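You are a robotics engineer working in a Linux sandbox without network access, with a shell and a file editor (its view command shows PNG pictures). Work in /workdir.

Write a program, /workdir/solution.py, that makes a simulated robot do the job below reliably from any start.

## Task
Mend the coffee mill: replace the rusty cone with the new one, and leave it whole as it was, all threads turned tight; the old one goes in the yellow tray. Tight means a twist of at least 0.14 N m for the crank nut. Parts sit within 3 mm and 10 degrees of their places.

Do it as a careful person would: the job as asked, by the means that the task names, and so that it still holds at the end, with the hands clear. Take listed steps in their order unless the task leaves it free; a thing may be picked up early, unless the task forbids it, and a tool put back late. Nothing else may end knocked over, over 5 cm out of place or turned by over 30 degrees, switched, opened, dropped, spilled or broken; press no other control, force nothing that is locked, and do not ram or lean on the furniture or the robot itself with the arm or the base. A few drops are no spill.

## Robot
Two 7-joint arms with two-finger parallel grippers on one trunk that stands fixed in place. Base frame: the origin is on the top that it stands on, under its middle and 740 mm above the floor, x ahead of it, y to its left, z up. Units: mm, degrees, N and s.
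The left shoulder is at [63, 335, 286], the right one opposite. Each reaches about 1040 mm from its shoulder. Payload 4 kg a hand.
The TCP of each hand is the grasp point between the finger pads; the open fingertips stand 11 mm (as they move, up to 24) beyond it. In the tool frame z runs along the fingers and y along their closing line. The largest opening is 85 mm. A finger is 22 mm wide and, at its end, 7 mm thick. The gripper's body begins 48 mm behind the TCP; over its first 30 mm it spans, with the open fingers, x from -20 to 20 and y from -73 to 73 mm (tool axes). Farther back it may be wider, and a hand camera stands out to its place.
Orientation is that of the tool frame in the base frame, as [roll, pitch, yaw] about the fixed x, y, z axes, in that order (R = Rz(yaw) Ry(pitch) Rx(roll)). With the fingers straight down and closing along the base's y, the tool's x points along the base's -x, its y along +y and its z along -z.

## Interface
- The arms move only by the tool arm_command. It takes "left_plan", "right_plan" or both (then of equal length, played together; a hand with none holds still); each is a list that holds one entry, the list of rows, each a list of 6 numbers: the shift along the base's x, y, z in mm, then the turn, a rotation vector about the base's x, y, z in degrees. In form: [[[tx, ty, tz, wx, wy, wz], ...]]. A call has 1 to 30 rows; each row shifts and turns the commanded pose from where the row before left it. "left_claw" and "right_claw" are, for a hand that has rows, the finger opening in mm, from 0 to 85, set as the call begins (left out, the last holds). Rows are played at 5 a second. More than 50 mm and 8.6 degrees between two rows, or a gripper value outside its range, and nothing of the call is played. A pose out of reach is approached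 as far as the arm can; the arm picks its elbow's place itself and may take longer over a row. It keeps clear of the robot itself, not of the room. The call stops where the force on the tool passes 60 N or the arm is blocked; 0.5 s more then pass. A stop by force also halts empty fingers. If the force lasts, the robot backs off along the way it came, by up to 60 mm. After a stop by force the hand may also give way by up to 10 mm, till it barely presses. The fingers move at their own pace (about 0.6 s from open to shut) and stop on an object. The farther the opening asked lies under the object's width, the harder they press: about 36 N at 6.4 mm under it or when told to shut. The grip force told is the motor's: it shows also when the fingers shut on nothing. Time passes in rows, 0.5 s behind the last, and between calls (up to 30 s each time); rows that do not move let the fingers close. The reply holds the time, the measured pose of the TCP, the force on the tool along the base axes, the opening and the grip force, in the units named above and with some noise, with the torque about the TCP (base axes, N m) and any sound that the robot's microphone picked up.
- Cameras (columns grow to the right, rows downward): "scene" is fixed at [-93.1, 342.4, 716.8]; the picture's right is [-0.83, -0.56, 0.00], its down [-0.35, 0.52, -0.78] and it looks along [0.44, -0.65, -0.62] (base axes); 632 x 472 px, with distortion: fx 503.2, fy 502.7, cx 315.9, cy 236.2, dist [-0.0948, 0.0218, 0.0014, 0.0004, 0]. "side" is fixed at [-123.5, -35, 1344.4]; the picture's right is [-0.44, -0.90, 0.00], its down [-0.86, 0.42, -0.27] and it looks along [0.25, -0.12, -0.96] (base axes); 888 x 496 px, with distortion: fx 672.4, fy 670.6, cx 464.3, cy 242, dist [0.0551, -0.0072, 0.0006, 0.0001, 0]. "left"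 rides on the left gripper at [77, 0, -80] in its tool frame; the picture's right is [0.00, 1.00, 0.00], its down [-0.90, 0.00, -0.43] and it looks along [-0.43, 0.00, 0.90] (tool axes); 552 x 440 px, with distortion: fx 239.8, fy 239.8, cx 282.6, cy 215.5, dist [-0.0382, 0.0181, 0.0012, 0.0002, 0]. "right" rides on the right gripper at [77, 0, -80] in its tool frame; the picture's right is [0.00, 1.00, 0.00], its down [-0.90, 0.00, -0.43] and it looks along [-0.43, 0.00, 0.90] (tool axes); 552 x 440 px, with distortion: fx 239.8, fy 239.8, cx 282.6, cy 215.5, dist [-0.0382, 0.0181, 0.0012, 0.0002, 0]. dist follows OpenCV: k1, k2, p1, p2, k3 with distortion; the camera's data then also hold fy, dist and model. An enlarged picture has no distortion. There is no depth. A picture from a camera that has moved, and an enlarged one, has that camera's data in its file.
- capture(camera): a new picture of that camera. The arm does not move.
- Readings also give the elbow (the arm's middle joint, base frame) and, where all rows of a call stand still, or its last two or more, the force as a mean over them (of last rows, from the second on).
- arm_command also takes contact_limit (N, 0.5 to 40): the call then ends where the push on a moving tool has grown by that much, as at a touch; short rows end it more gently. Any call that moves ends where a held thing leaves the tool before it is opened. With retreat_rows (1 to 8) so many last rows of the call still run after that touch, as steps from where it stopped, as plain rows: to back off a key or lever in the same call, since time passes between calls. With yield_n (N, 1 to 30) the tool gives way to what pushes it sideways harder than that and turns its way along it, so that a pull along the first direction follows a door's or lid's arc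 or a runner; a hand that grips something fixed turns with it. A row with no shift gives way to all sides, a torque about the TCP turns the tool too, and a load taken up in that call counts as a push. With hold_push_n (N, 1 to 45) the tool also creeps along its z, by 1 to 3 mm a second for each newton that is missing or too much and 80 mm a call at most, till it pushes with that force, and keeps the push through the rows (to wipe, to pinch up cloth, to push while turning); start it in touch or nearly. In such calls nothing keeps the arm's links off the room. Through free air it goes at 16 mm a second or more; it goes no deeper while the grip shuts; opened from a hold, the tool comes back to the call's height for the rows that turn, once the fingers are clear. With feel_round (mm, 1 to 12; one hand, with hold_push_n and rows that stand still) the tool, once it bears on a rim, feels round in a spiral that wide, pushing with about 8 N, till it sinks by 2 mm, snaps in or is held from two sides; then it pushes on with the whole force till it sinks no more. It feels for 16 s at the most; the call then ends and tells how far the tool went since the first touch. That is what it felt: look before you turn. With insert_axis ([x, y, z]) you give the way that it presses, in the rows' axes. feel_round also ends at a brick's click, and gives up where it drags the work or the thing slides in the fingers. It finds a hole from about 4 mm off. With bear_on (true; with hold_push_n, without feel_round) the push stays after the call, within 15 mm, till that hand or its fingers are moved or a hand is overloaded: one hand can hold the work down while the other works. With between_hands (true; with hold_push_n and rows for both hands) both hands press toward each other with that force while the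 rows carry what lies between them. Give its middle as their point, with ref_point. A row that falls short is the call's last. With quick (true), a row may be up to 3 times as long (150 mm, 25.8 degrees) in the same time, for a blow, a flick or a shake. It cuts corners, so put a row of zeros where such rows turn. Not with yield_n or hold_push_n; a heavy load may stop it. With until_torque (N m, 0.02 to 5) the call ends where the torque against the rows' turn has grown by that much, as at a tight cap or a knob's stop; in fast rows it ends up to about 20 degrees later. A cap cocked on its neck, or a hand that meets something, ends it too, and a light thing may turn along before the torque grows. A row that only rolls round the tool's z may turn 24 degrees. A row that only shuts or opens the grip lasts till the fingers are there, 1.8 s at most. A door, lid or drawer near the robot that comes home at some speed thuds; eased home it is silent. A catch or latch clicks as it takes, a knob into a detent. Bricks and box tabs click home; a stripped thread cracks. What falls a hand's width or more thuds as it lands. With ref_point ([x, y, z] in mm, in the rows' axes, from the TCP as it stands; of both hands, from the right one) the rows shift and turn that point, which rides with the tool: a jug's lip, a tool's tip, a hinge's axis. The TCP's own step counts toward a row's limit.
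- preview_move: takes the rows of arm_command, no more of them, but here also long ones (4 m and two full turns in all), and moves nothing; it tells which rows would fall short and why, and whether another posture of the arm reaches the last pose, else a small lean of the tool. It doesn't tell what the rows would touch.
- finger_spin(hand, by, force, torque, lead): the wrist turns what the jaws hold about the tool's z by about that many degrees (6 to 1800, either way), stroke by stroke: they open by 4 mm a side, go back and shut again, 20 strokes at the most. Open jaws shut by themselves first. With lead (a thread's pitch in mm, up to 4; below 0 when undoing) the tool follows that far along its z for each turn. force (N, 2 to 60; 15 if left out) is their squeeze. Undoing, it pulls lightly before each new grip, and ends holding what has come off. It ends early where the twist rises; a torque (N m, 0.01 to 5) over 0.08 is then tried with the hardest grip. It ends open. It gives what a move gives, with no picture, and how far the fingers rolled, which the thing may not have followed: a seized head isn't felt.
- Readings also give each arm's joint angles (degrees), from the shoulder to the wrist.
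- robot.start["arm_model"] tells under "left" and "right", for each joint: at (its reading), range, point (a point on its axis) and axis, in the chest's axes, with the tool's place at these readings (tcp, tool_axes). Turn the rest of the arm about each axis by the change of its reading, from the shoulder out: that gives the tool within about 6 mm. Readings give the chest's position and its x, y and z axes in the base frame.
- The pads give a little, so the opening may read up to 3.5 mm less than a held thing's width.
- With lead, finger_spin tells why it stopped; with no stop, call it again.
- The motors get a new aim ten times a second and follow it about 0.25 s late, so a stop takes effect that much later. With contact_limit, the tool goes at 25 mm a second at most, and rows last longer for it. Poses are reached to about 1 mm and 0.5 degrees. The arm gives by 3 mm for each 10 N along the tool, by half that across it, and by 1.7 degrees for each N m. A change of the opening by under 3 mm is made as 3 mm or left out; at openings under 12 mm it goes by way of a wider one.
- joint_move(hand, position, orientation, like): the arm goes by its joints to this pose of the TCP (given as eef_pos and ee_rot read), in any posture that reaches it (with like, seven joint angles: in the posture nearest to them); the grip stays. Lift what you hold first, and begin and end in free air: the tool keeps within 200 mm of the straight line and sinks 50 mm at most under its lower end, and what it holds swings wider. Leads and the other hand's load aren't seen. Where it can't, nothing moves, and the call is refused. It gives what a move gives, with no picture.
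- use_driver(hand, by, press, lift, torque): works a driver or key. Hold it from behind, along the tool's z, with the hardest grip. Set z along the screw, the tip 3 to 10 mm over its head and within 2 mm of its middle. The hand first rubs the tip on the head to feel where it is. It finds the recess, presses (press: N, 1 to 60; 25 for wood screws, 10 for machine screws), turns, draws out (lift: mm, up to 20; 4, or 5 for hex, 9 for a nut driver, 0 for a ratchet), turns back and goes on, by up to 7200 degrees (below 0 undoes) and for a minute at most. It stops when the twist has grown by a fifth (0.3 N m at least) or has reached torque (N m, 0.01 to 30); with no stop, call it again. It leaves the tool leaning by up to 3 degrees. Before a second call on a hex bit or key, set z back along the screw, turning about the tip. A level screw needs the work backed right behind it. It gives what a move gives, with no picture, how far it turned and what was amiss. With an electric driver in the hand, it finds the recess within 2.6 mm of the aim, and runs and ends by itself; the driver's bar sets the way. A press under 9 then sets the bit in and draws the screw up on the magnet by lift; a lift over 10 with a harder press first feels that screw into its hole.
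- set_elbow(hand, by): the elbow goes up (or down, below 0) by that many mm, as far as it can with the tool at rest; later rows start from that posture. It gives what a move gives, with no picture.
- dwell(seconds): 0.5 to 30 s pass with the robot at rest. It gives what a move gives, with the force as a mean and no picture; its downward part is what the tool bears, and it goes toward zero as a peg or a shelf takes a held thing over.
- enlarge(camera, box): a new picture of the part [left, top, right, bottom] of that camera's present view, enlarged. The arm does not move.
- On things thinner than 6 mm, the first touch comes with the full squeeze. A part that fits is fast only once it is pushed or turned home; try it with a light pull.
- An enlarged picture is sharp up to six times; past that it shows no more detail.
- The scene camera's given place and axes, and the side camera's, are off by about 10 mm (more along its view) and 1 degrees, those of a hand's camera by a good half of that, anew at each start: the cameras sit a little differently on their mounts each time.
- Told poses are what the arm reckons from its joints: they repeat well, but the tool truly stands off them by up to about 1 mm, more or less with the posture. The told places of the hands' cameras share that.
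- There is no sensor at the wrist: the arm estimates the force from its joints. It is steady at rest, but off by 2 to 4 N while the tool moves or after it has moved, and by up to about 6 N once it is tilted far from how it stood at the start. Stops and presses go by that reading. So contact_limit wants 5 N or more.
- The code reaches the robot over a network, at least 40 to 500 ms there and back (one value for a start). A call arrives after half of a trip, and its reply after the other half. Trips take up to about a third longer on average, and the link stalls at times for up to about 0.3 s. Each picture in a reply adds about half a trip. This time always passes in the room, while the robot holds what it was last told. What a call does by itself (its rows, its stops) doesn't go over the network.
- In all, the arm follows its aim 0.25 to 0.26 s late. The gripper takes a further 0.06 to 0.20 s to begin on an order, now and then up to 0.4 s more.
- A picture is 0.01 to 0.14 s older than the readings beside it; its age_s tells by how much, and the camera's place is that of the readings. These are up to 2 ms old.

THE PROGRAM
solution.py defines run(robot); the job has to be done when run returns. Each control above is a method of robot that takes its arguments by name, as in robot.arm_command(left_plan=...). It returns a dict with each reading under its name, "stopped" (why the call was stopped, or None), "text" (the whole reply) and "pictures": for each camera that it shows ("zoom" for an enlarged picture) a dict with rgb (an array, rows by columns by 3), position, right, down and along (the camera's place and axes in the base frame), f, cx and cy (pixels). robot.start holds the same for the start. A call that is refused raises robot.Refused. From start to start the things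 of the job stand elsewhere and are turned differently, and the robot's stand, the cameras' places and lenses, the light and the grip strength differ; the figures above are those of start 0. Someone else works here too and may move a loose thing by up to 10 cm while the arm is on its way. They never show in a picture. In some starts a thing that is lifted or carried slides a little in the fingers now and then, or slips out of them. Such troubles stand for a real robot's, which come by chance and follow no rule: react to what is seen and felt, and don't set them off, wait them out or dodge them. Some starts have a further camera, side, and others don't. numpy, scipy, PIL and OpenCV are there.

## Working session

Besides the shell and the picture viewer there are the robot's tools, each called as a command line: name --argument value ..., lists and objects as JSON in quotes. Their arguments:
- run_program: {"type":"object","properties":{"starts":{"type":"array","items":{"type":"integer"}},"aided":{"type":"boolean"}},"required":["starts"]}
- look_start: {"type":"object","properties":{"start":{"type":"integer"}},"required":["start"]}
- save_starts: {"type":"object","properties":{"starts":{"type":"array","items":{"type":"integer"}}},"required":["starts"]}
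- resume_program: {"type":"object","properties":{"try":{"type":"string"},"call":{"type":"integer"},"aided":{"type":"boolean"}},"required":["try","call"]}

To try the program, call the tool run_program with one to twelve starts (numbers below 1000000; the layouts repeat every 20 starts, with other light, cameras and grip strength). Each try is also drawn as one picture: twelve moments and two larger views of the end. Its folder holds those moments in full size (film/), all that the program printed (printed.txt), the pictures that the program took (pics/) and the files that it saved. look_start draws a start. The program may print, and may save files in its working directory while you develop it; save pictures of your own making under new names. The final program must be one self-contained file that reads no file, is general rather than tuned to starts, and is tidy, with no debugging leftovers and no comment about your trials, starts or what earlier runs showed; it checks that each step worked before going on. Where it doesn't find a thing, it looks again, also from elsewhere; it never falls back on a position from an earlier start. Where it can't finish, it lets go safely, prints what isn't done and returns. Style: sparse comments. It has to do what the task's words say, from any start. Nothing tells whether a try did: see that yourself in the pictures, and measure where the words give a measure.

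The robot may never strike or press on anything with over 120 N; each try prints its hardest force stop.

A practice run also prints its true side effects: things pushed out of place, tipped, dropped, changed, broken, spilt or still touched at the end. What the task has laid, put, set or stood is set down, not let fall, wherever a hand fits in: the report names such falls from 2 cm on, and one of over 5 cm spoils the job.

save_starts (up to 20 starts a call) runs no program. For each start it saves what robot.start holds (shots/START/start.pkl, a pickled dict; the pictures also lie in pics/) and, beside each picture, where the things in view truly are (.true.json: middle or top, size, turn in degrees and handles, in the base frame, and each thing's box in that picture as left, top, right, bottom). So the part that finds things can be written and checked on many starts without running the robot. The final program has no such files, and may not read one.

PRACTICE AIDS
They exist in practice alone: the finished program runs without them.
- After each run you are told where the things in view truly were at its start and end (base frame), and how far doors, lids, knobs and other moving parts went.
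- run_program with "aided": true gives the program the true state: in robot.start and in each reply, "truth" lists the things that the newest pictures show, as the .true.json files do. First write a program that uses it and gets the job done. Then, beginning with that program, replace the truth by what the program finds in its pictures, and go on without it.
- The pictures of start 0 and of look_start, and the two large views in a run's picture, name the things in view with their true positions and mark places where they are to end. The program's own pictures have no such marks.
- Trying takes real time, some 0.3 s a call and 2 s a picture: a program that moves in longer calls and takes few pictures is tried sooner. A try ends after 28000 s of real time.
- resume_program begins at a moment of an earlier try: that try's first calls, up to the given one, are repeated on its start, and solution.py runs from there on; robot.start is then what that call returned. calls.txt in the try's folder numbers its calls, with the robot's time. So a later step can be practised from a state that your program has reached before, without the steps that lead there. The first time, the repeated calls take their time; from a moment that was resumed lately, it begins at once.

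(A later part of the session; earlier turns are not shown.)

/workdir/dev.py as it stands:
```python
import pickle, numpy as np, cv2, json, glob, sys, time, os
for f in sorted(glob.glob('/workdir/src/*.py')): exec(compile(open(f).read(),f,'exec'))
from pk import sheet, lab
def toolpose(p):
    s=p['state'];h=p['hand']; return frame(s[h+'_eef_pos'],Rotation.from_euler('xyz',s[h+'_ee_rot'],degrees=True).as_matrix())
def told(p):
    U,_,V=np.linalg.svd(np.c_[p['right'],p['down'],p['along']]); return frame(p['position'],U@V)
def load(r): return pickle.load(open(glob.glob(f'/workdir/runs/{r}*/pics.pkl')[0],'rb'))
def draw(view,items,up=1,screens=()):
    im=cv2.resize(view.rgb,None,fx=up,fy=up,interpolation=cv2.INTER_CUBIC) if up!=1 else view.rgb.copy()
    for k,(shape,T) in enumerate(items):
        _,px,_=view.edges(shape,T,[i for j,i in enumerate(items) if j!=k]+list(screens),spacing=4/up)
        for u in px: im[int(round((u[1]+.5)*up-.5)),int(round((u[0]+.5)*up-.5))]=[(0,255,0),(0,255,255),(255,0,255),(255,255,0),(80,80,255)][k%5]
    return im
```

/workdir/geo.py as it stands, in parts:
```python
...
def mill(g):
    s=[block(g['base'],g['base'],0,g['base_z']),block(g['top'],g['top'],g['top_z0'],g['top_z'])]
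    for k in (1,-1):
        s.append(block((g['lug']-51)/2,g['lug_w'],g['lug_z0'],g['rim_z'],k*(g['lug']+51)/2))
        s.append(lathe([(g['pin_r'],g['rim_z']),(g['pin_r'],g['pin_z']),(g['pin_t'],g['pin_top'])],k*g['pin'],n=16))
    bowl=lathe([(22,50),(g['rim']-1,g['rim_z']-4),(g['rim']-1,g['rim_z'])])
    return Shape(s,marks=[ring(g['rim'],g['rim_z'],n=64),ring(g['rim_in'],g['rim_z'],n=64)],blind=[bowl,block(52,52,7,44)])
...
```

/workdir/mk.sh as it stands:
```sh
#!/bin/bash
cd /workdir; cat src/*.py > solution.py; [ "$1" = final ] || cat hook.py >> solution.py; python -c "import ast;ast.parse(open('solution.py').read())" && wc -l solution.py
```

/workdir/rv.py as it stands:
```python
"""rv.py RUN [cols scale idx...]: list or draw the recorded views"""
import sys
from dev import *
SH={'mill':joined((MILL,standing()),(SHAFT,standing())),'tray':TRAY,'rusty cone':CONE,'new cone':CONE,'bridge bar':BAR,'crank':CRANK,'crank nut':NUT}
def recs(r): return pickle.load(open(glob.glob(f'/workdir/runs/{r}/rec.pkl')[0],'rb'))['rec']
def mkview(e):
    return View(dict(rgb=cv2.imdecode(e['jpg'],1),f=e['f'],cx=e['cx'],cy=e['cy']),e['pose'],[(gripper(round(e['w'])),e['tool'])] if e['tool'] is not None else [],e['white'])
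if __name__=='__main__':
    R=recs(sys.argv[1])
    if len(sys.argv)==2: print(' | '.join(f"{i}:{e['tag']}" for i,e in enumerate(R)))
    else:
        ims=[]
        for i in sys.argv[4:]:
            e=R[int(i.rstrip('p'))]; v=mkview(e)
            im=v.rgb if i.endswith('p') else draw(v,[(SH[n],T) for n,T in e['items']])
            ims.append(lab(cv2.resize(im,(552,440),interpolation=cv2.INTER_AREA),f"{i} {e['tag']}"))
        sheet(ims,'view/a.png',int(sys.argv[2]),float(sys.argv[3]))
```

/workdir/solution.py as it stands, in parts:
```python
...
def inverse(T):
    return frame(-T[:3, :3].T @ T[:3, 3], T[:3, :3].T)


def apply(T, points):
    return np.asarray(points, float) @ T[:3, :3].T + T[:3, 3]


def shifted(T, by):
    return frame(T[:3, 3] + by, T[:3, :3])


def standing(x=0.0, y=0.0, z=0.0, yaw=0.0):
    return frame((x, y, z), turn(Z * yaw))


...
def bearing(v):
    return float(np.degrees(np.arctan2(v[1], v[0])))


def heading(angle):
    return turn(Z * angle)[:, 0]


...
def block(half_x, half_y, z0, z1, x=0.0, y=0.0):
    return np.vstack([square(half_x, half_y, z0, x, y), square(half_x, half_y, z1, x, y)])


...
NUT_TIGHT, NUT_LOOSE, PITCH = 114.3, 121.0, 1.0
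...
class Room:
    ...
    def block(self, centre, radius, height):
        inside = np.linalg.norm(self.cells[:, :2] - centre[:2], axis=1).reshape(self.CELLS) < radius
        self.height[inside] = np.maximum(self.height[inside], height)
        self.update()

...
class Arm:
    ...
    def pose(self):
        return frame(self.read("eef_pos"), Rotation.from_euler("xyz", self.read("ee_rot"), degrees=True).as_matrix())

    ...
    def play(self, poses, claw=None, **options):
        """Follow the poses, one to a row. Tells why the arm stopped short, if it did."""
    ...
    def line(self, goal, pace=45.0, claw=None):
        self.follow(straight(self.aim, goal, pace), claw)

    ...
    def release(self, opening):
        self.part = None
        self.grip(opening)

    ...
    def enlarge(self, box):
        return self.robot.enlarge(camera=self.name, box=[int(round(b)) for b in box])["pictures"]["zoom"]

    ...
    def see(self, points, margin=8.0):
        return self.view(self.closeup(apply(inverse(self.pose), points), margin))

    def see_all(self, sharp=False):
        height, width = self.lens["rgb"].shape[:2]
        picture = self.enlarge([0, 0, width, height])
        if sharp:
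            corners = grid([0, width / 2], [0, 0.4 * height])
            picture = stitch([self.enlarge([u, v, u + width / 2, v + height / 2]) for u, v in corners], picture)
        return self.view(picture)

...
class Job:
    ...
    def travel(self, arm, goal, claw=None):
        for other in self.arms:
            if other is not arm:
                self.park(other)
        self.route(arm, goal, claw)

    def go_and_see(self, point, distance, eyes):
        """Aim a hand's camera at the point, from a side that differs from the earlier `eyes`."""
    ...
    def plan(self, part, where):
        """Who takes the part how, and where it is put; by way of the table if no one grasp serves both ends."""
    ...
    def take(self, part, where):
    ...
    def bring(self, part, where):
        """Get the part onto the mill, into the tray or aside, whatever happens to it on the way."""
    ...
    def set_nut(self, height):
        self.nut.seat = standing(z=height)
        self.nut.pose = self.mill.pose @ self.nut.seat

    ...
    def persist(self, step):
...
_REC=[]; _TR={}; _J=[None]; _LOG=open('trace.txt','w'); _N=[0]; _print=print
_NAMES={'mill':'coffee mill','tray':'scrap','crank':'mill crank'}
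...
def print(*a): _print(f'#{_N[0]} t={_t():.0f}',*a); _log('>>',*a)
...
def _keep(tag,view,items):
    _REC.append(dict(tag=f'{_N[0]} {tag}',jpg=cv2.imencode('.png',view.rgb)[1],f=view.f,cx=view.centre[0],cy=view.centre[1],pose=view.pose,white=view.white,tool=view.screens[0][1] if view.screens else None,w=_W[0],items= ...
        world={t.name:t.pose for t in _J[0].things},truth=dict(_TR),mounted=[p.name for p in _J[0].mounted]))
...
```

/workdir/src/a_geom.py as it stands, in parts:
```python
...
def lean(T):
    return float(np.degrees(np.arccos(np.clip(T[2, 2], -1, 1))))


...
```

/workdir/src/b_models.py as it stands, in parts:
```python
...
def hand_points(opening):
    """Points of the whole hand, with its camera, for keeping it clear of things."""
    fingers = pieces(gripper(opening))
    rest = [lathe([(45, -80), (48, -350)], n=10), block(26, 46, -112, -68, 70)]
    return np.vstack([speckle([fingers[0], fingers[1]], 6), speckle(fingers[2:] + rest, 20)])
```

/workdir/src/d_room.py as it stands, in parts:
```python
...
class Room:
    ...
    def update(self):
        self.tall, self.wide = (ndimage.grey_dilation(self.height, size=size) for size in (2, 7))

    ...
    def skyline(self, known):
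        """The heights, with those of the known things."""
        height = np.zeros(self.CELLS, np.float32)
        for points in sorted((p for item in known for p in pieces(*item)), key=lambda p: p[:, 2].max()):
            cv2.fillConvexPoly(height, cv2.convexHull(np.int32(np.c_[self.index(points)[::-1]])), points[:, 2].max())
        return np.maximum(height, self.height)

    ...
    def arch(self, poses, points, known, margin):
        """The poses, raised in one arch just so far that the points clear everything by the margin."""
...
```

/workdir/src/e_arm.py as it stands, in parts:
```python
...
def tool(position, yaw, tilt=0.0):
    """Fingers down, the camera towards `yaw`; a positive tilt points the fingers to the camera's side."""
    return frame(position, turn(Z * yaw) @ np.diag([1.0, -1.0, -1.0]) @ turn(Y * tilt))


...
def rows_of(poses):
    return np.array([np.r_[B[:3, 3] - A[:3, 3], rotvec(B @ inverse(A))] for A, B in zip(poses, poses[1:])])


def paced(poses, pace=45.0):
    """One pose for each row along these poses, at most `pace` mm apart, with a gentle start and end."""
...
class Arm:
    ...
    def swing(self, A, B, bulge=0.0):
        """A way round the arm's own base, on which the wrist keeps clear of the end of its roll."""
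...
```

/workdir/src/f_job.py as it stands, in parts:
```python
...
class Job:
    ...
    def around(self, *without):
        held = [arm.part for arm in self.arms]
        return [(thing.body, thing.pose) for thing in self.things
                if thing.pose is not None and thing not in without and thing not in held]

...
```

```bash
cd /workdir; cat > hook_drop.py <<'E'


# ---- drop survey
import os as _os
_S=int(_os.getcwd().split('start')[-1]); _rng=np.random.default_rng(_S+1000); _DATA=[]
def _truth(J,arm,part):
    n=_NAMES.get(part.name,part.name); _TR.pop(n,None)
    arm.enlarge([0,0,552,440])
    if n not in _TR: J.robot.capture(camera='scene')
    return _TR.get(n)
def _drops(J,part,over_mill,tries):
    for k in range(tries):
        for _ in range(6):
            if any(a.part for a in J.arms): break
            try: J.take(part,'aside')
            except Dropped as e: print('real slip',e); break
            except Hindered as e: print('trouble',e)
        arm=next((a for a in J.arms if a.part),None)
        if arm:
            if over_mill:
                r=_rng.choice([_rng.uniform(0,2),_rng.uniform(3,40),_rng.uniform(3,40)])
                T=shifted(J.mill.pose@standing(z=_rng.uniform(138,160),yaw=bearing((inverse(J.mill.pose)@arm.pose@arm.held)[:,0])+_rng.uniform(-10,10)),heading(_rng.uniform(0,360))*r)
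            else:
                r=0; T=shifted(J.plan(part,'aside')[3],Z*_rng.uniform(50,160))
            J.travel(arm,T@inverse(arm.held)); arm.release(round(part.width+4)); arm.play([arm.aim]*4); 
            arm.line(shifted(arm.aim,Z*40),claw=60)
        else: arm=J.arm; T=part.pose; r=-1
        t=_truth(J,arm,part)
        if t is None: print('DROP',part.name,'lost'); part.pose=None; return False
        c=np.array(t['centre']); off=np.linalg.norm(c[:2]-apply(T,part.shape.middle)[:2])
        print(f"DROP {part.name} mill={over_mill} r={r:.0f} z={T[2,3]:.0f} -> off {off:.0f} tilt {t['tilt']} z {t['foot_top_z']} axis {np.linalg.norm(c[:2]-J.mill.pose[:2,3]):.0f}")
        U=standing(yaw=t['yaw']); U=shifted(U,(c-apply(U,part.shape.middle))*[1,1,0])
        up=t['tilt']<4 and t['foot_top_z'][0]<2
        seated=t['tilt']<8 and np.linalg.norm((U-J.mill.pose)[:2,3])<3 and part.round and (part is J.nut or t['foot_top_z'][0]<52)
        if up: part.pose=U; continue
        part.pose=None; eyes=[]; views=[]
        if c[2]<45: J.room.block(c,part.shape.radius+5,45)
        for _ in range(3):
            try: a=J.go_and_see(c*[1,1,0]+Z*(70 if c[2]>45 else 0),230,eyes)
            except Hindered as e: print('trouble',e); continue
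            v=a.see_all(sharp=True); eyes.append(v.eye); views.append(_REC[-1])
            _keep('close',a.see(c+block(1,1,-1,1)*part.shape.radius*0.8,10),[]); views.append(_REC[-1])
        _DATA.append(dict(part=part.name,truth=_TR.get(_NAMES.get(part.name,part.name)),views=views,start=_S,over=over_mill,fell=T,height=J.room.height.copy(),seats={p.name:p.seat for p in J.things[2:]}))
        _pk.dump(_DATA,open('drops.pkl','wb')); _REC.clear()
        if seated:
            if part is J.nut: J.set_nut(NUT_LOOSE)
            part.pose=J.mill.pose@part.seat; J.mounted.append(part); continue
        return c[2]<45 or part is J.nut
    if part in J.mounted: J.bring(part,'aside')
    return True
def _plan(J):
    i=_S%8
    if i!=3: _drops(J,J.new,False,4)
    J.persist(J.undo_nut)
    _drops(J,J.nut,i%4!=3,4)
    _drops(J,J.crank,i%4==0,4) and _drops(J,J.bar,i%4==1,4) and _drops(J,J.rusty,i!=3,4) and i==3 and _drops(J,J.new,True,4)
Job.steps=lambda J:[('survey',J.survey),('study',lambda:J.persist(J.study_mill)),('drops',lambda:_plan(J))]
E
./mk.sh; cat hook_drop.py >> solution.py
```

```text
1548 solution.py
```

run_program --starts '[11,13,14]' --aided true

```text
start 11: the program ran to its end; ended at 452 s after 377 calls; force stops 0; side effects: cm cone old was dropped, not set down; picture: runs/016_start11/film.png
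truly, at the start (base frame, mm): coffee mill middle [202.0, -183.0, 63.0], turned -129.0 degrees; new cone middle [267.0, -12.0, 17.0], turned 114.0 degrees; bridge bar middle [202.0, -183.0, 93.0], turned -129.0 degrees; mill crank middle [170.0, -158.0, 121.0], turned 141.0 degrees; crank nut middle [202.0, -183.0, 125.0], turned -129.0 degrees; rusty cone middle [202.0, -183.0, 67.0], turned -129.0 degrees; scrap top [195.0, -398.0, 4.0], turned -112.0 degrees; leaflet middle [487.0, -319.0, 133.0], turned -108.0 degrees; fondue lid middle [447.0, 42.0, 15.0], turned -90.0 degrees
truly, at the end (base frame, mm): coffee mill middle [201.0, -183.0, 63.0], turned -129.0 degrees; new cone middle [267.0, -12.0, 17.0], turned 114.0 degrees; bridge bar middle [204.0, 36.0, 9.0], turned -102.0 degrees; mill crank middle [358.0, -50.0, 12.0], turned 90.0 degrees; crank nut middle [282.0, -128.0, 10.0], turned 41.0 degrees; rusty cone middle [121.0, -62.0, 17.0], turned 18.0 degrees; scrap top [195.0, -398.0, 4.0], turned -112.0 degrees; yellow tray middle [195.0, -398.0, 11.0], turned -112.0 degrees; fondue lid middle [447.0, 42.0, 15.0], turned -90.0 degrees; yellow fondue fork middle [426.0, 199.0, 15.0], turned 0.0 degrees
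#37 t=29 Done: survey.
#52 t=64 Done: study.
#149 t=218 DROP crank nut mill=False r=0 z=81 -> off 1 tilt 0 z [0.0, 21.0] axis 144
#165 t=233 DROP crank nut mill=False r=0 z=112 -> off 1 tilt 0 z [0.0, 21.0] axis 144
#181 t=248 DROP crank nut mill=False r=0 z=73 -> off 46 tilt 180 z [0.0, 21.0] axis 98
#223 t=289 DROP crank mill=False r=0 z=59 -> off 52 tilt 77 z [-7.0, 31.0] axis 206
#265 t=329 DROP bridge bar mill=False r=0 z=61 -> off 1 tilt 0 z [0.0, 18.0] axis 201
#281 t=347 DROP bridge bar mill=False r=0 z=94 -> off 23 tilt 90 z [0.0, 18.0] axis 219
#322 t=388 DROP rusty cone mill=False r=0 z=96 -> off 2 tilt 0 z [0.0, 33.0] axis 144
#340 t=413 DROP rusty cone mill=False r=0 z=158 -> off 1 tilt 0 z [0.0, 33.0] axis 314
#356 t=432 DROP rusty cone mill=False r=0 z=159 -> off 1 tilt 0 z [0.0, 33.0] axis 145
#375 t=450 DROP rusty cone mill=False r=0 z=107 -> off 2 tilt 0 z [0.0, 33.0] axis 146
#375 t=450 Stopping, as no hand can get at the new cone. Not done: drops.
real 456 cpu 25

start 13: the program ran to its end; ended at 385 s after 340 calls; force stops 1, the hardest at 60 N; side effects: none; picture: runs/016_start13/film.png
truly, at the start (base frame, mm): coffee mill middle [204.0, 135.0, 63.0], turned -33.0 degrees; new cone middle [217.0, -4.0, 17.0], turned -96.0 degrees; bridge bar middle [204.0, 135.0, 93.0], turned -33.0 degrees; mill crank middle [183.0, 101.0, 121.0], turned -123.0 degrees; crank nut middle [204.0, 135.0, 125.0], turned -33.0 degrees; rusty cone middle [204.0, 135.0, 67.0], turned -33.0 degrees; scrap top [222.0, -157.0, 4.0], turned -95.0 degrees; leaflet middle [472.0, -55.0, 133.0], turned -106.0 degrees; fondue lid middle [447.0, 292.0, 15.0], turned -90.0 degrees; splash guard middle [572.0, 262.0, 12.0], turned -90.0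 degrees; yellow fondue fork middle [426.0, 449.0, 15.0], turned 0.0 degrees; white fondue fork middle [462.0, 449.0, 15.0], turned 0.0 degrees; blue fondue fork middle [498.0, 449.0, 15.0], turned 0.0 degrees; green fondue fork middle [534.0, 449.0, 15.0], turned 0.0 degrees; fork rest middle [482.0, 442.0, 6.0], turned -90.0 degrees; yellow tray middle [222.0, -157.0, 11.0], turned -95.0 degrees
truly, at the end (base frame, mm): coffee mill middle [204.0, 135.0, 63.0], turned -33.0 degrees; new cone middle [292.0, 51.0, 13.0], turned 23.0 degrees; bridge bar middle [184.0, 118.0, 95.0], turned -24.0 degrees; mill crank middle [358.0, 302.0, 12.0], turned -40.0 degrees; crank nut middle [187.0, 125.0, 74.0], turned -12.0 degrees; rusty cone middle [205.0, 136.0, 67.0], turned -33.0 degrees; scrap top [222.0, -157.0, 4.0], turned -95.0 degrees; yellow tray middle [222.0, -157.0, 11.0], turned -95.0 degrees; leaflet middle [472.0, -55.0, 133.0], turned -106.0 degrees; fondue lid middle [447.0, 292.0, 15.0], turned -90.0 degrees
#46 t=29 Done: survey.
#61 t=68 Done: study.
#78 t=88 DROP new cone mill=False r=0 z=137 -> off 37 tilt 106 z [-14.0, 39.0] axis 122
#96 t=102 trouble the right arm stopped: stopped in row 26 (right hand): the force on the tool passed its limit at 60 N (the readings are from after the stop); the commanded pose is now the measured one
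#209 t=265 DROP crank nut mill=True r=28 z=142 -> off 9 tilt 122 z [55.0, 93.0] axis 19
#252 t=305 DROP crank mill=False r=0 z=134 -> off 146 tilt 77 z [-7.0, 31.0] axis 227
#295 t=340 DROP bridge bar mill=True r=6 z=159 -> off 144 tilt 0 z [0.0, 18.0] axis 148
#313 t=363 DROP bridge bar mill=True r=25 z=153 -> off 1 tilt 15 z [84.0, 106.0] axis 26
#338 t=382 Done: drops.
real 428 cpu 28

start 14: the program ran to its end; ended at 484 s after 360 calls; force stops 3, the hardest at 67 N; side effects: cm cone was dropped, not set down; picture: runs/016_start14/film.png
truly, at the start (base frame, mm): coffee mill middle [189.0, 81.0, 63.0], turned -131.0 degrees; new cone middle [405.0, 122.0, 17.0], turned 176.0 degrees; bridge bar middle [189.0, 81.0, 93.0], turned -131.0 degrees; mill crank middle [158.0, 107.0, 121.0], turned 139.0 degrees; crank nut middle [189.0, 81.0, 125.0], turned -131.0 degrees; rusty cone middle [189.0, 81.0, 67.0], turned -131.0 degrees; scrap top [209.0, -147.0, 4.0], turned 95.0 degrees; leaflet middle [478.0, -171.0, 133.0], turned -104.0 degrees; white fondue fork middle [462.0, 349.0, 15.0], turned 0.0 degrees; yellow fondue fork middle [426.0, 349.0, 15.0], turned 0.0 degrees; blue fondue fork middle [498.0, 349.0, 15.0], turned 0.0 degrees; green fondue fork middle [534.0, 349.0, 15.0], turned 0.0 degrees; fork rest middle [482.0, 342.0, 6.0], turned -90.0 degrees; fondue lid middle [447.0, 192.0, 15.0], turned -90.0 degrees; splash guard middle [572.0, 162.0, 12.0], turned -90.0 degrees; fondue pot middle [652.0, 297.0, 28.0], turned -90.0 degrees
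truly, at the end (base frame, mm): coffee mill middle [189.0, 81.0, 63.0], turned -131.0 degrees; new cone middle [329.0, 20.0, 17.0], turned 85.0 degrees; bridge bar middle [189.0, 81.0, 93.0], turned -131.0 degrees; mill crank middle [301.0, 113.0, 19.0], turned 79.0 degrees; crank nut middle [198.0, 63.0, 74.0], turned 173.0 degrees; rusty cone middle [188.0, 81.0, 67.0], turned -129.0 degrees; scrap top [209.0, -147.0, 4.0], turned 95.0 degrees; fondue lid middle [447.0, 192.0, 15.0], turned -90.0 degrees; yellow tray middle [209.0, -147.0, 11.0], turned 95.0 degrees; leaflet middle [478.0, -171.0, 133.0], turned -104.0 degrees; yellow fondue fork middle [426.0, 349.0, 15.0], turned 0.0 degrees; white fondue fork middle [462.0, 349.0, 15.0], turned 0.0 degrees; splash guard middle [572.0, 162.0, 12.0], turned -90.0 degrees; blue fondue fork middle [498.0, 349.0, 15.0], turned 0.0 degrees; fork rest middle [482.0, 342.0, 6.0], turned -90.0 degrees; green fondue fork middle [534.0, 349.0, 15.0], turned 0.0 degrees
#37 t=28 Done: survey.
#52 t=62 Done: study.
#68 t=87 DROP new cone mill=False r=0 z=98 -> off 3 tilt 0 z [0.0, 33.0] axis 144
#86 t=105 DROP new cone mill=False r=0 z=114 -> off 2 tilt 0 z [0.0, 33.0] axis 152
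#105 t=123 DROP new cone mill=False r=0 z=149 -> off 2 tilt 0 z [0.0, 33.0] axis 145
#123 t=141 DROP new cone mill=False r=0 z=159 -> off 2 tilt 0 z [0.0, 33.0] axis 153
#233 t=291 DROP crank nut mill=True r=1 z=151 -> off 20 tilt 128 z [53.0, 96.0] axis 21
#274 t=328 DROP crank mill=False r=0 z=101 -> off 89 tilt 2 z [-3.0, 41.0] axis 117
#276 t=334 trouble the right arm stopped: stopped in row 25 (right hand): the force on the tool passed its limit at 67 N (the readings are from after the stop); the commanded pose is now the measured one
#291 t=359 trouble the fingers met something on the way to the crank
#299 t=375 trouble the right arm stopped: stopped in row 19 (right hand): the force on the tool passed its limit at 60 N (the readings are from after the stop); the commanded pose is now the measured one
#315 t=412 trouble the right arm stopped: stopped in row 1 (right hand): the force on the tool passed its limit at 66 N (the readings are from after the stop); the commanded pose is now the measured one
#316 t=412 DROP crank mill=False r=-1 z=-1 -> off 1 tilt 2 z [-3.0, 41.0] axis 117
#329 t=440 trouble the fingers met something on the way to the crank
#339 t=449 trouble the fingers met something on the way to the crank
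#348 t=457 trouble the fingers met something on the way to the crank
#358 t=480 Stopping, as no hand can get at the crank. Not done: drops.
real 459 cpu 29
```

```bash
cd /workdir; grep -B8 -A3 "force on the tool passed" runs/016_start13/trace.txt | grep -v ">>" | cut -c1-260; echo; sed -n '/^#268 /,/^#316 /p' runs/016_start14/trace.txt | cut -c1-240
```

```text
#72 t=82 plan new cone aside right tilt 10 aside (283.5,14.9,0.0 y40.0 l0.0)
#74 t=82    arm_command right {'right_plan': 10} [285.7, 17.4, 180.3] [-179.8, 9.6, 54.3] F [-1.2, 0.3, -1.6] M -0.12 w 18.2 el [182.0, -169.1, 654.8] q7 -3.3  []
#75 t=85    arm_command right {'right_plan': 1, 'right_claw': 22.0} [285.6, 17.4, 180.0] [179.9, 9.7, 54.6] F [-1.5, -0.2, -0.3] M -0.11 w 22.1 el [182.0, -167.9, 655.1] q7 -3.4  ['heard: thud']
#76 t=86    arm_command right {'right_plan': 4} [285.6, 17.3, 179.9] [179.9, 9.7, 54.6] F [-1.5, -0.2, -0.2] M -0.1 w 22.1 el [182.0, -167.9, 655.1] q7 -3.4  []
#77 t=87    arm_command right {'right_plan': 2, 'right_claw': 60.0} [285.1, 17.4, 220.6] [179.9, 9.6, 54.6] F [-0.2, -0.9, -1.2] M -0.14 w 60.1 el [171.2, -183.9, 664.0] q7 -3.4  []
#80 t=88    arm_command right {'right_plan': 4, 'right_claw': 85.0} [303.2, 69.7, 126.5] [-179.8, 0.3, 59.8] F [0.3, -0.8, 1.0] M -0.17 w 85.1 el [196.1, -144.1, 638.0] q7 -1.5  []
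#88 t=90    arm_command right {'right_plan': 15, 'right_claw': 85.0} [276.3, 67.5, 127.9] [-180.0, 0.0, 135.0] F [0.1, 0.8, 1.0] M -0.12 w 85.1 el [228.0, -171.0, 637.2] q7 58.0  []
#96 t=95    arm_command right {'right_plan': 30} [441.1, -368.1, 323.4] [177.6, -0.8, 33.3] F [-0.8, -0.5, -0.1] M -0.18 w 85.1 el [124.1, -338.0, 702.1] q7 38.2 stopped in row 26 (right hand): the force on the tool passed its limit at 60 N (the readings are f
#98 t=102    arm_command right {'right_plan': 25, 'right_claw': 42.0} [203.3, 135.4, 189.6] [-179.6, 0.4, 72.9] F [-0.3, 0.2, 0.5] M -0.27 w 42.2 el [178.1, -142.0, 642.9] q7 -9.7  []
#99 t=108 examine mill q=0.66 col=0.83 (203.4,135.0,-0.9 y-32.6 l0.0) from (203.5,134.9,-1.1 y-32.6 l0.0) TRUE [204.0, 135.0, 63.0] y-33.0 t0
#100 t=108    arm_command right {'right_plan': 1} [203.8, 135.3, 161.1] [-179.5, 0.4, 72.9] F [-2.0, 0.4, -0.2] M -0.03 w 42.2 el [183.0, -130.1, 635.0] q7 -10.3  []

#268 t=319    arm_command right {'right_plan': 8, 'contact_limit': 12} [188.1, 81.1, 158.6] [180.0, -0.1, 139.1] F [-0.7, -0.4, -2.1] M 0.1 w 17.9 el [163.9, -167.0, 660.1] q7 56.4  []
#268 t=321 plan crank aside right tilt 0 aside (308.1,161.5,0.0 y80.0 l0.0)
#270 t=321    arm_command right {'right_plan': 13} [307.9, 161.4, 125.9] [179.9, -0.3, 80.3] F [0.1, -0.5, -1.1] M 0.13 w 17.9 el [199.1, -85.9, 599.0] q7 15.6  []
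#271 t=324    arm_command right {'right_plan': 1, 'right_claw': 22.0} [307.8, 161.3, 125.7] [179.9, -0.3, 80.3] F [0.0, -0.6, -0.3] M 0.14 w 22.4 el [199.1, -85.9, 599.0] q7 15.6  []
#272 t=325    arm_command right {'right_plan': 4} [307.8, 161.3, 125.7] [179.9, -0.3, 80.3] F [0.0, -0.6, -0.3] M 0.14 w 22.4 el [199.1, -85.9, 599.0] q7 15.6  []
#273 t=327    arm_command right {'right_plan': 2, 'right_claw': 60.0} [307.6, 161.0, 166.1] [179.9, -0.4, 80.3] F [-0.1, -0.6, 0.2] M 0.07 w 60.3 el [192.0, -100.0, 612.0] q7 15.6  []
#274 t=328 >> DROP crank mill=False r=0 z=101 -> off 89 tilt 2 z [-3.0, 41.0] axis 117
#274 t=328 plan crank aside left tilt 20 aside (308.1,161.5,0.0 y120.0 l0.0)
#276 t=328    arm_command right {'right_plan': 30} [491.0, -320.4, 330.9] [171.2, -6.0, 18.6] F [0.7, 2.1, -0.1] M 0.14 w 60.3 el [137.8, -306.2, 699.1] q7 13.7 stopped in row 25 (right hand): the force on the tool passed its limit at 67 N 
#276 t=334 >> trouble the right arm stopped: stopped in row 25 (right hand): the force on the tool passed its limit at 67 N (the readings are from after the stop); the commanded pose is now the measured one
#276 t=334 plan crank aside left tilt 20 aside (308.1,161.5,0.0 y120.0 l0.0)
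#278 t=334    arm_command right {'right_plan': 20} [128.6, -641.8, 449.5] [-177.2, 2.7, -79.6] F [1.5, -1.3, -1.0] M 0.06 w 60.3 el [81.0, -351.0, 706.0] q7 4.4  []
#280 t=339    arm_command left {'left_plan': 30, 'left_claw': 33.0} [332.1, 94.4, 215.3] [-179.1, 18.6, -86.4] F [-0.4, -1.3, 1.4] M 0.07 w 33.3 el [241.0, 256.0, 659.1] q7 15.2  []
#281 t=346    arm_command left {'left_plan': 11, 'left_claw': 33.0} [287.9, 45.3, 90.8] [-179.9, 19.8, -100.9] F [-0.7, -1.5, 1.5] M 0.19 w 33.3 el [284.2, 166.1, 601.8] q7 6.3  []
#282 t=348    set_elbow left {'by': 200} [287.7, 44.8, 91.3] [-179.9, 19.8, -100.9] F [-0.8, -1.4, -0.6] M 0.06 w 33.3 el [198.1, 127.0, 627.9] q7 24.4  ['left hand out of reach, approached as far as the arm can: row 1']
#283 t=350 examine crank q=0.44 col=0.93 (293.2,71.3,-0.3 y78.7 l0.0) from (293.4,73.9,0.0 y79.0 l0.0) TRUE [301.0, 113.0, 19.0] y79.0 t2
#283 t=350 plan crank aside left tilt 30 aside (308.1,181.5,0.0 y100.0 l0.0)
#284 t=350    arm_command left {'left_plan': 2} [284.4, 29.9, 85.5] [179.9, 30.2, -101.4] F [-0.3, -0.3, 1.5] M 0.07 w 33.3 el [193.8, 73.1, 590.9] q7 20.8  []
#285 t=352    arm_command left {'left_plan': 2} [288.6, 50.8, 48.7] [179.9, 30.3, -101.3] F [-1.8, -1.9, 1.5] M -0.05 w 33.3 el [205.1, 64.0, 577.9] q7 19.3  []
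#286 t=353    arm_command left {'left_plan': 1} [288.6, 49.1, 50.2] [180.0, 30.2, -101.4] F [-1.8, -1.6, 0.6] M -0.08 w 33.3 el [203.9, 63.8, 578.1] q7 19.3  []
#287 t=354    arm_command left {'left_plan': 1} [288.6, 50.6, 49.0] [180.0, 30.2, -101.4] F [-1.2, -2.1, 0.0] M -0.01 w 33.3 el [203.9, 63.8, 578.1] q7 19.3  []
#288 t=354 examine crank q=0.41 col=0.93 (293.1,71.5,-1.1 y78.6 l0.0) from (293.2,71.3,-0.3 y78.7 l0.0) TRUE [301.0, 113.0, 19.0] y79.0 t2
#289 t=354    arm_command left {'left_plan': 1} [288.5, 50.4, 49.2] [180.0, 30.2, -101.4] F [-1.2, -2.1, 0.0] M -0.01 w 33.3 el [203.9, 63.8, 578.1] q7 19.3  []
#290 t=355    arm_command left {'left_plan': 7, 'contact_limit': 10} [292.0, 60.0, 32.2] [179.7, 30.2, -101.4] F [1.8, -1.5, 0.9] M 0.0 w 33.3 el [211.0, 58.9, 569.9] q7 18.8 stopped in row 7 (left hand): the force on the tool changed by as
#291 t=358    arm_command left {'left_plan': 3} [282.6, 29.1, 84.6] [-179.9, 29.9, -101.4] F [0.0, -1.1, 0.2] M 0.0 w 33.3 el [194.0, 74.2, 592.0] q7 20.2  []
#291 t=359 >> trouble the fingers met something on the way to the crank
#291 t=359 plan crank aside left tilt 20 aside (308.1,161.5,0.0 y120.0 l0.0)
#293 t=359    arm_command left {'left_plan': 5, 'left_claw': 33.0} [287.2, 43.1, 91.0] [-179.8, 20.1, -101.5] F [-0.7, -1.3, -0.2] M 0.06 w 33.3 el [199.0, 124.9, 625.9] q7 24.0  []
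#294 t=361 examine crank q=0.41 col=0.93 (293.8,75.4,-1.0 y78.6 l0.0) from (293.1,71.5,-1.1 y78.6 l0.0) TRUE [301.0, 113.0, 19.0] y79.0 t2
#294 t=361 plan crank aside right tilt 10 aside (328.1,141.5,0.0 y120.0 l0.0)
#294 t=361 plan crank aside right tilt 10 aside (328.1,141.5,0.0 y120.0 l0.0)
#296 t=361    arm_command left {'left_plan': 30} [263.0, 584.8, 377.6] [-178.3, 3.3, 41.2] F [0.3, -0.9, -0.2] M 0.04 w 33.3 el [88.0, 344.0, 706.1] q7 11.5  []
#297 t=368    arm_command left {'left_plan': 11} [130.6, 639.7, 449.9] [179.9, -0.1, 77.1] F [0.4, -1.5, -0.1] M 0.02 w 33.3 el [58.1, 337.8, 706.9] q7 0.7  []
#299 t=371    arm_command right {'right_plan': 30, 'right_claw': 33.0} [421.8, -442.3, 333.3] [-176.9, -0.2, -13.6] F [0.0, -0.7, 1.0] M 0.16 w 33.5 el [134.1, -334.1, 700.1] q7 11.9 stopped in row 19 (right hand): the force on the tool pas
#299 t=375 >> trouble the right arm stopped: stopped in row 19 (right hand): the force on the tool passed its limit at 60 N (the readings are from after the stop); the commanded pose is now the measured one
#299 t=375 plan crank aside left tilt 30 aside (308.1,181.5,0.0 y100.0 l0.0)
#301 t=375    arm_command right {'right_plan': 14} [128.9, -641.3, 449.7] [180.0, 1.2, -76.6] F [-0.6, 0.2, -0.5] M 0.06 w 33.5 el [69.2, -344.0, 706.1] q7 3.2  []
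#303 t=379    arm_command left {'left_plan': 30, 'left_claw': 33.0} [327.1, 78.0, 247.8] [-178.5, 28.2, -88.6] F [0.0, -0.3, 1.7] M 0.22 w 33.3 el [191.1, 181.9, 656.9] q7 24.7  []
#304 t=386    arm_command left {'left_plan': 12, 'left_claw': 33.0} [285.8, 32.9, 85.6] [-179.6, 30.0, -101.0] F [-0.1, -0.9, 2.2] M 0.13 w 33.3 el [214.1, 84.0, 591.0] q7 16.4  []
#305 t=389 examine crank q=0.44 col=0.93 (293.8,74.3,-1.5 y78.6 l0.0) from (293.8,75.4,-1.0 y78.6 l0.0) TRUE [301.0, 113.0, 19.0] y79.0 t2
#305 t=389 plan crank aside right tilt 0 aside (308.1,161.5,0.0 y80.0 l0.0)
#305 t=389 plan crank aside right tilt 0 aside (308.1,161.5,0.0 y80.0 l0.0)
#307 t=389    arm_command left {'left_plan': 30} [278.2, 573.9, 366.4] [-177.0, 5.9, 36.4] F [0.0, -1.8, 0.6] M -0.04 w 33.3 el [103.0, 347.9, 704.1] q7 12.6  []
#308 t=396    arm_command left {'left_plan': 12} [129.7, 640.1, 449.6] [179.7, -0.2, 76.7] F [0.7, -0.1, -0.5] M 0.04 w 33.3 el [57.9, 336.9, 707.0] q7 1.4  []
#310 t=399    arm_command right {'right_plan': 30, 'right_claw': 33.0} [340.3, 33.1, 248.9] [179.9, 0.4, 69.9] F [0.4, -0.6, 0.3] M 0.14 w 33.5 el [177.1, -208.9, 670.7] q7 14.9  []
#311 t=406    arm_command right {'right_plan': 11, 'right_claw': 33.0} [293.6, 74.5, 93.2] [180.0, 0.2, 78.3] F [1.5, -0.4, 0.9] M 0.01 w 33.5 el [210.0, -131.1, 624.9] q7 12.1  []
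#312 t=409 examine crank q=0.41 col=0.93 (293.5,74.9,-1.4 y78.7 l0.0) from (293.8,74.3,-1.5 y78.6 l0.0) TRUE [301.0, 113.0, 19.0] y79.0 t2
#312 t=409 plan crank aside right tilt 0 aside (308.1,161.5,0.0 y80.0 l0.0)
#313 t=409    arm_command right {'right_plan': 1} [293.7, 74.4, 93.4] [180.0, 0.2, 78.3] F [1.5, -0.4, 0.9] M 0.02 w 33.5 el [210.0, -131.1, 624.9] q7 12.1  []
#314 t=410    arm_command right {'right_plan': 2} [294.6, 74.4, 67.1] [-179.0, -0.3, 78.5] F [-2.7, -12.3, 33.7] M 0.47 w 34.3 el [224.0, -121.0, 612.0] q7 13.0  []
#315 t=411    arm_command right {'right_plan': 1} [294.9, 74.2, 66.6] [-178.0, -0.6, 78.7] F [-1.4, -0.4, 2.7] M 0.16 w 33.5 el [230.0, -125.1, 612.0] q7 14.1 stopped in row 1 (right hand): the force on the tool passed its limit at 66 N (th
#315 t=412 >> trouble the right arm stopped: stopped in row 1 (right hand): the force on the tool passed its limit at 66 N (the readings are from after the stop); the commanded pose is now the measured one
#316 t=412 >> DROP crank mill=False r=-1 z=-1 -> off 1 tilt 2 z [-3.0, 41.0] axis 117
```

View /workdir/runs/016_start14/film.png

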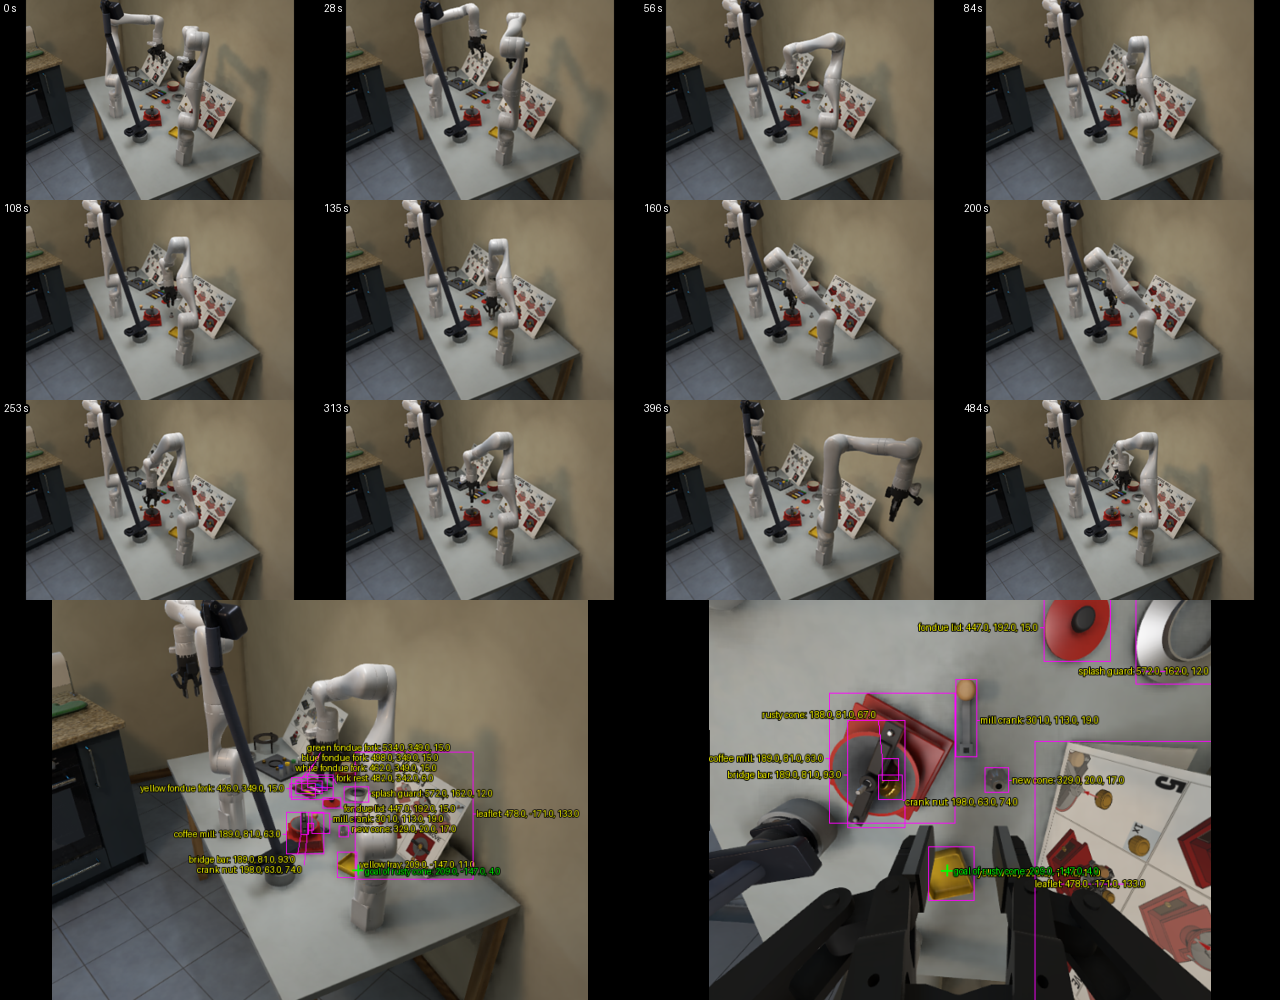

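```bash
cd /workdir; ls runs/016_start13 runs/016_start13/film | head -30; sed -n 94,99p runs/016_start13/calls.txt | cut -c1-700; grep -h "arm_command" runs/015_start0/trace.txt | awk '/plan.: (2[0-9]|30)}/' | cut -c1-200 | head -20
```

```text
runs/016_start13:
calls.txt
drops.pkl
film
film.png
pics
printed.txt
rec.pkl
solution.py
trace.txt

runs/016_start13/film:
00_0s.png
01_29s.png
02_46s.png
03_74s.png
04_95s.png
05_114s.png
06_144s.png
07_171s.png
08_211s.png
09_264s.png
10_313s.png
11_385s.png
94 96.2 s enlarge
95 96.4 s preview_move
96 102.2 s arm_command
97 102.3 s preview_move
98 107.9 s arm_command
99 108.0 s enlarge
#4 t=2    arm_command left {'left_plan': 30} [337.2, 163.6, 446.4] [-179.2, -7.8, -6.3] F [-0.8, -0.9, -0.3] M -0.11 w 85.1 el [44.1, 348.2, 706.2] q7 -28.4  []
#8 t=12    arm_command right {'right_plan': 30} [340.8, -178.0, 449.2] [-179.6, -7.7, -6.2] F [-1.4, -0.3, -1.0] M 0.1 w 85.1 el [37.1, -342.1, 705.8] q7 -36.8  []
#54 t=34    arm_command right {'right_plan': 20} [129.7, -639.8, 450.0] [-179.9, 0.0, -76.6] F [-1.4, 0.1, -0.2] M 0.16 w 85.1 el [58.9, -337.9, 706.9] q7 1.5  []
#174 t=266    arm_command left {'left_plan': 23} [313.6, -118.2, 95.9] [-180.0, 0.3, -75.3] F [-1.0, -1.0, 0.2] M 0.07 w 24.8 el [90.0, 23.9, 572.9] q7 43.6  []
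#198 t=301    arm_command left {'left_plan': 29} [132.7, -99.0, 94.8] [179.7, 0.3, -100.0] F [0.4, -1.8, -0.2] M 0.1 w 18.2 el [64.0, 98.0, 637.0] q7 31.6  []
#221 t=335    arm_command left {'left_plan': 21} [273.9, -59.0, 93.8] [179.8, 0.2, 19.9] F [0.0, -1.0, -1.5] M 0.02 w 18.2 el [71.0, 61.9, 610.0] q7 -48.8  []
#267 t=399    arm_command left {'left_plan': 30} [333.8, 52.2, 221.9] [-179.7, 19.9, -94.4] F [0.0, -1.6, -0.7] M -0.15 w 0.0 el [191.2, 191.0, 660.9] q7 30.5 stopped in row 6 (left hand): the held th
#289 t=422    arm_command left {'left_plan': 30} [258.0, -378.2, 249.3] [177.9, 17.8, 50.5] F [-0.5, -1.9, -2.5] M -0.03 w 17.5 el [192.0, -10.1, 495.1] q7 -118.4  []
#336 t=497    arm_command left {'left_plan': 22} [213.0, -220.2, 194.6] [179.7, 0.1, -63.3] F [-0.5, -0.2, -2.3] M -0.15 w 18.2 el [172.2, 76.0, 601.9] q7 -17.2  []
#357 t=527    arm_command left {'left_plan': 30} [213.3, -219.3, 195.2] [-179.9, -0.1, 26.7] F [-0.5, -0.2, -2.2] M -0.02 w 18.2 el [123.2, 64.0, 605.9] q7 -97.8  []
```

View /workdir/runs/016_start13/film/04_95s.png

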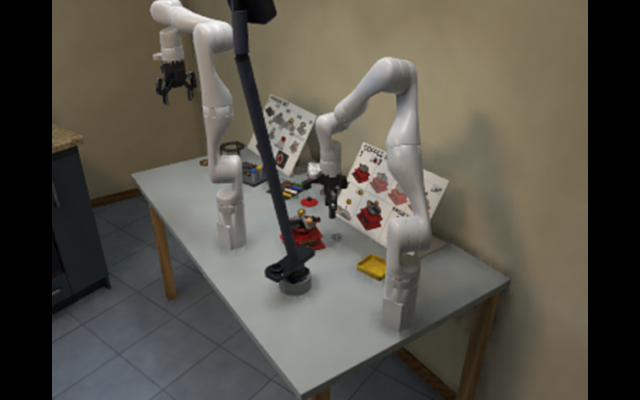

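```bash
cd /workdir; cat > t7.py <<'E'
from rv import *
class RB: start=pickle.load(open(glob.glob('shots/*/start.pkl')[0],'rb'))
J=Job(RB); D=pickle.load(open('runs/016_start13/drops.pkl','rb'))[0]
J.room.height=D['height']; J.room.update(); W=D['views'][0]['world']
for t in J.things: t.pose=W[t.name]
arm=J.arms[1]; start=tool((276.3,67.5,127.9),135); goal=tool((130,-640,450),-77)
arm.readings['right_joint angles']=[0,0,0,0,0,0,58]
ac=J.room.arch(arm.swing(start,goal,0),hand_points(85),J.around(),22)
P=paced([start,*ac,goal]); rows=rows_of([start,*P])
for T,r in zip(P,rows): print(T[:3,3].round(0),round(bearing(T[:,0])),round(180-lean(T),1),r.round(1))
im=cv2.applyColorMap(np.uint8(J.room.skyline(J.around()).clip(0,300)*255/300)[::-1,::-1],cv2.COLORMAP_JET); cv2.imwrite('view/a.png',cv2.resize(im,None,fx=3,fy=3,interpolation=0))
E
python t7.py
```

```text
[277.  67. 128.] 135 0.0 [ 1.2 -0.8  0.4  0.   0.  -0.3]
[281.  64. 130.] 134 0.0 [ 3.5 -2.5  1.3  0.   0.  -0.8]
[287.  60. 132.] 133 0.0 [ 5.7 -4.3  2.1  0.   0.  -1.4]
[294.  54. 135.] 131 0.0 [ 7.9 -6.1  2.9  0.   0.  -1.9]
[304.  46. 138.] 128 0.0 [ 9.8 -8.1  3.7  0.   0.  -2.5]
[311.  40. 149.] 126 0.0 [ 7.1 -6.1 10.2  0.   0.  -1.8]
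[315.  37. 167.] 126 0.0 [ 3.2 -2.8 18.3  0.   0.  -0.8]
[318.  34. 188.] 125 0.0 [ 3.5 -3.1 20.9  0.   0.  -0.9]
[320.  32. 212.] 124 0.0 [ 2.  -1.9 23.9  0.   0.  -0.5]
[322.  30. 238.] 123 0.0 [ 2.2 -2.  26.3  0.   0.  -0.6]
[325.  27. 266.] 123 0.0 [ 2.4 -2.2 28.6  0.   0.  -0.6]
[329.  23. 297.] 122 0.0 [ 4.8 -4.7 30.1  0.   0.  -1.3]
[341.  11. 323.] 118 0.0 [ 11.9 -12.2  26.2   0.    0.   -3.3]
[363. -14. 323.] 112 0.0 [ 21.6 -24.8   0.    0.    0.   -6.5]
[383. -42. 323.] 105 0.0 [ 20.4 -27.5   0.    0.    0.   -6.8]
[402. -72. 323.] 98 0.0 [ 18.8 -30.    0.    0.    0.   -7.1]
[ 419. -104.  323.] 90 0.0 [ 16.5 -32.2   0.    0.    0.   -7.4]
[ 433. -138.  323.] 83 0.0 [ 14.  -34.2   0.    0.    0.   -7.6]
[ 444. -174.  323.] 75 0.0 [ 11.  -35.7   0.    0.    0.   -7.8]
[ 451. -211.  323.] 67 0.0 [  7.7 -36.9   0.    0.    0.   -7.9]
[ 456. -248.  323.] 59 0.0 [  4.3 -37.5   0.    0.    0.   -8.1]
[ 456. -286.  323.] 51 0.0 [  0.7 -37.6   0.    0.    0.   -8.1]
[ 454. -323.  323.] 43 0.0 [ -2.8 -37.2   0.    0.    0.   -8.2]
[ 447. -359.  323.] 34 0.0 [ -6.2 -36.3   0.    0.    0.   -8.2]
[ 438. -394.  323.] 26 0.0 [ -9.5 -34.9   0.    0.    0.   -8.1]
[ 426. -427.  323.] 18 0.0 [-12.4 -33.1   0.    0.    0.   -8.1]
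[ 410. -458.  323.] 10 0.0 [-15.  -31.    0.    0.    0.   -7.9]
[ 393. -487.  329.] 3 0.0 [-17.3 -28.5   6.3   0.    0.   -7.8]
[ 374. -513.  341.] -5 0.0 [-19.  -25.9  11.5   0.    0.   -7.6]
[ 354. -536.  352.] -12 0.0 [-20.3 -23.1  11.2   0.    0.   -7.4]
[ 333. -556.  363.] -20 0.0 [-21.2 -20.3  10.8   0.    0.   -7.1]
[ 311. -574.  373.] -26 0.0 [-21.6 -17.5  10.4   0.    0.   -6.8]
[ 290. -589.  383.] -33 0.0 [-21.5 -14.9   9.9   0.    0.   -6.5]
[ 268. -601.  392.] -39 0.0 [-21.1 -12.4   9.4   0.    0.   -6.2]
[ 248. -611.  401.] -45 0.0 [-20.4 -10.1   8.8   0.    0.   -5.8]
[ 229. -619.  409.] -50 0.0 [-19.3  -8.1   8.2   0.    0.   -5.4]
[ 211. -625.  417.] -55 0.0 [-18.   -6.2   7.5   0.    0.   -4.9]
[ 194. -630.  424.] -60 0.0 [-16.5  -4.7   6.8   0.    0.   -4.5]
[ 180. -634.  430.] -64 0.0 [-14.8  -3.5   6.1   0.    0.   -4. ]
[ 167. -636.  435.] -67 0.0 [-13.   -2.5   5.3   0.    0.   -3.5]
[ 156. -638.  440.] -70 0.0 [-11.1  -1.6   4.6   0.    0.   -3. ]
[ 146. -639.  443.] -73 0.0 [-9.1 -1.1  3.8  0.   0.  -2.5]
[ 139. -639.  446.] -74 0.0 [-7.1 -0.6  2.9  0.   0.  -1.9]
[ 134. -640.  448.] -76 0.0 [-5.1 -0.4  2.1  0.   0.  -1.4]
[ 131. -640.  450.] -77 0.0 [-3.1 -0.2  1.3  0.   0.  -0.8]
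[ 130. -640.  450.] -77 0.0 [-1.  -0.1  0.4  0.   0.  -0.3]
```

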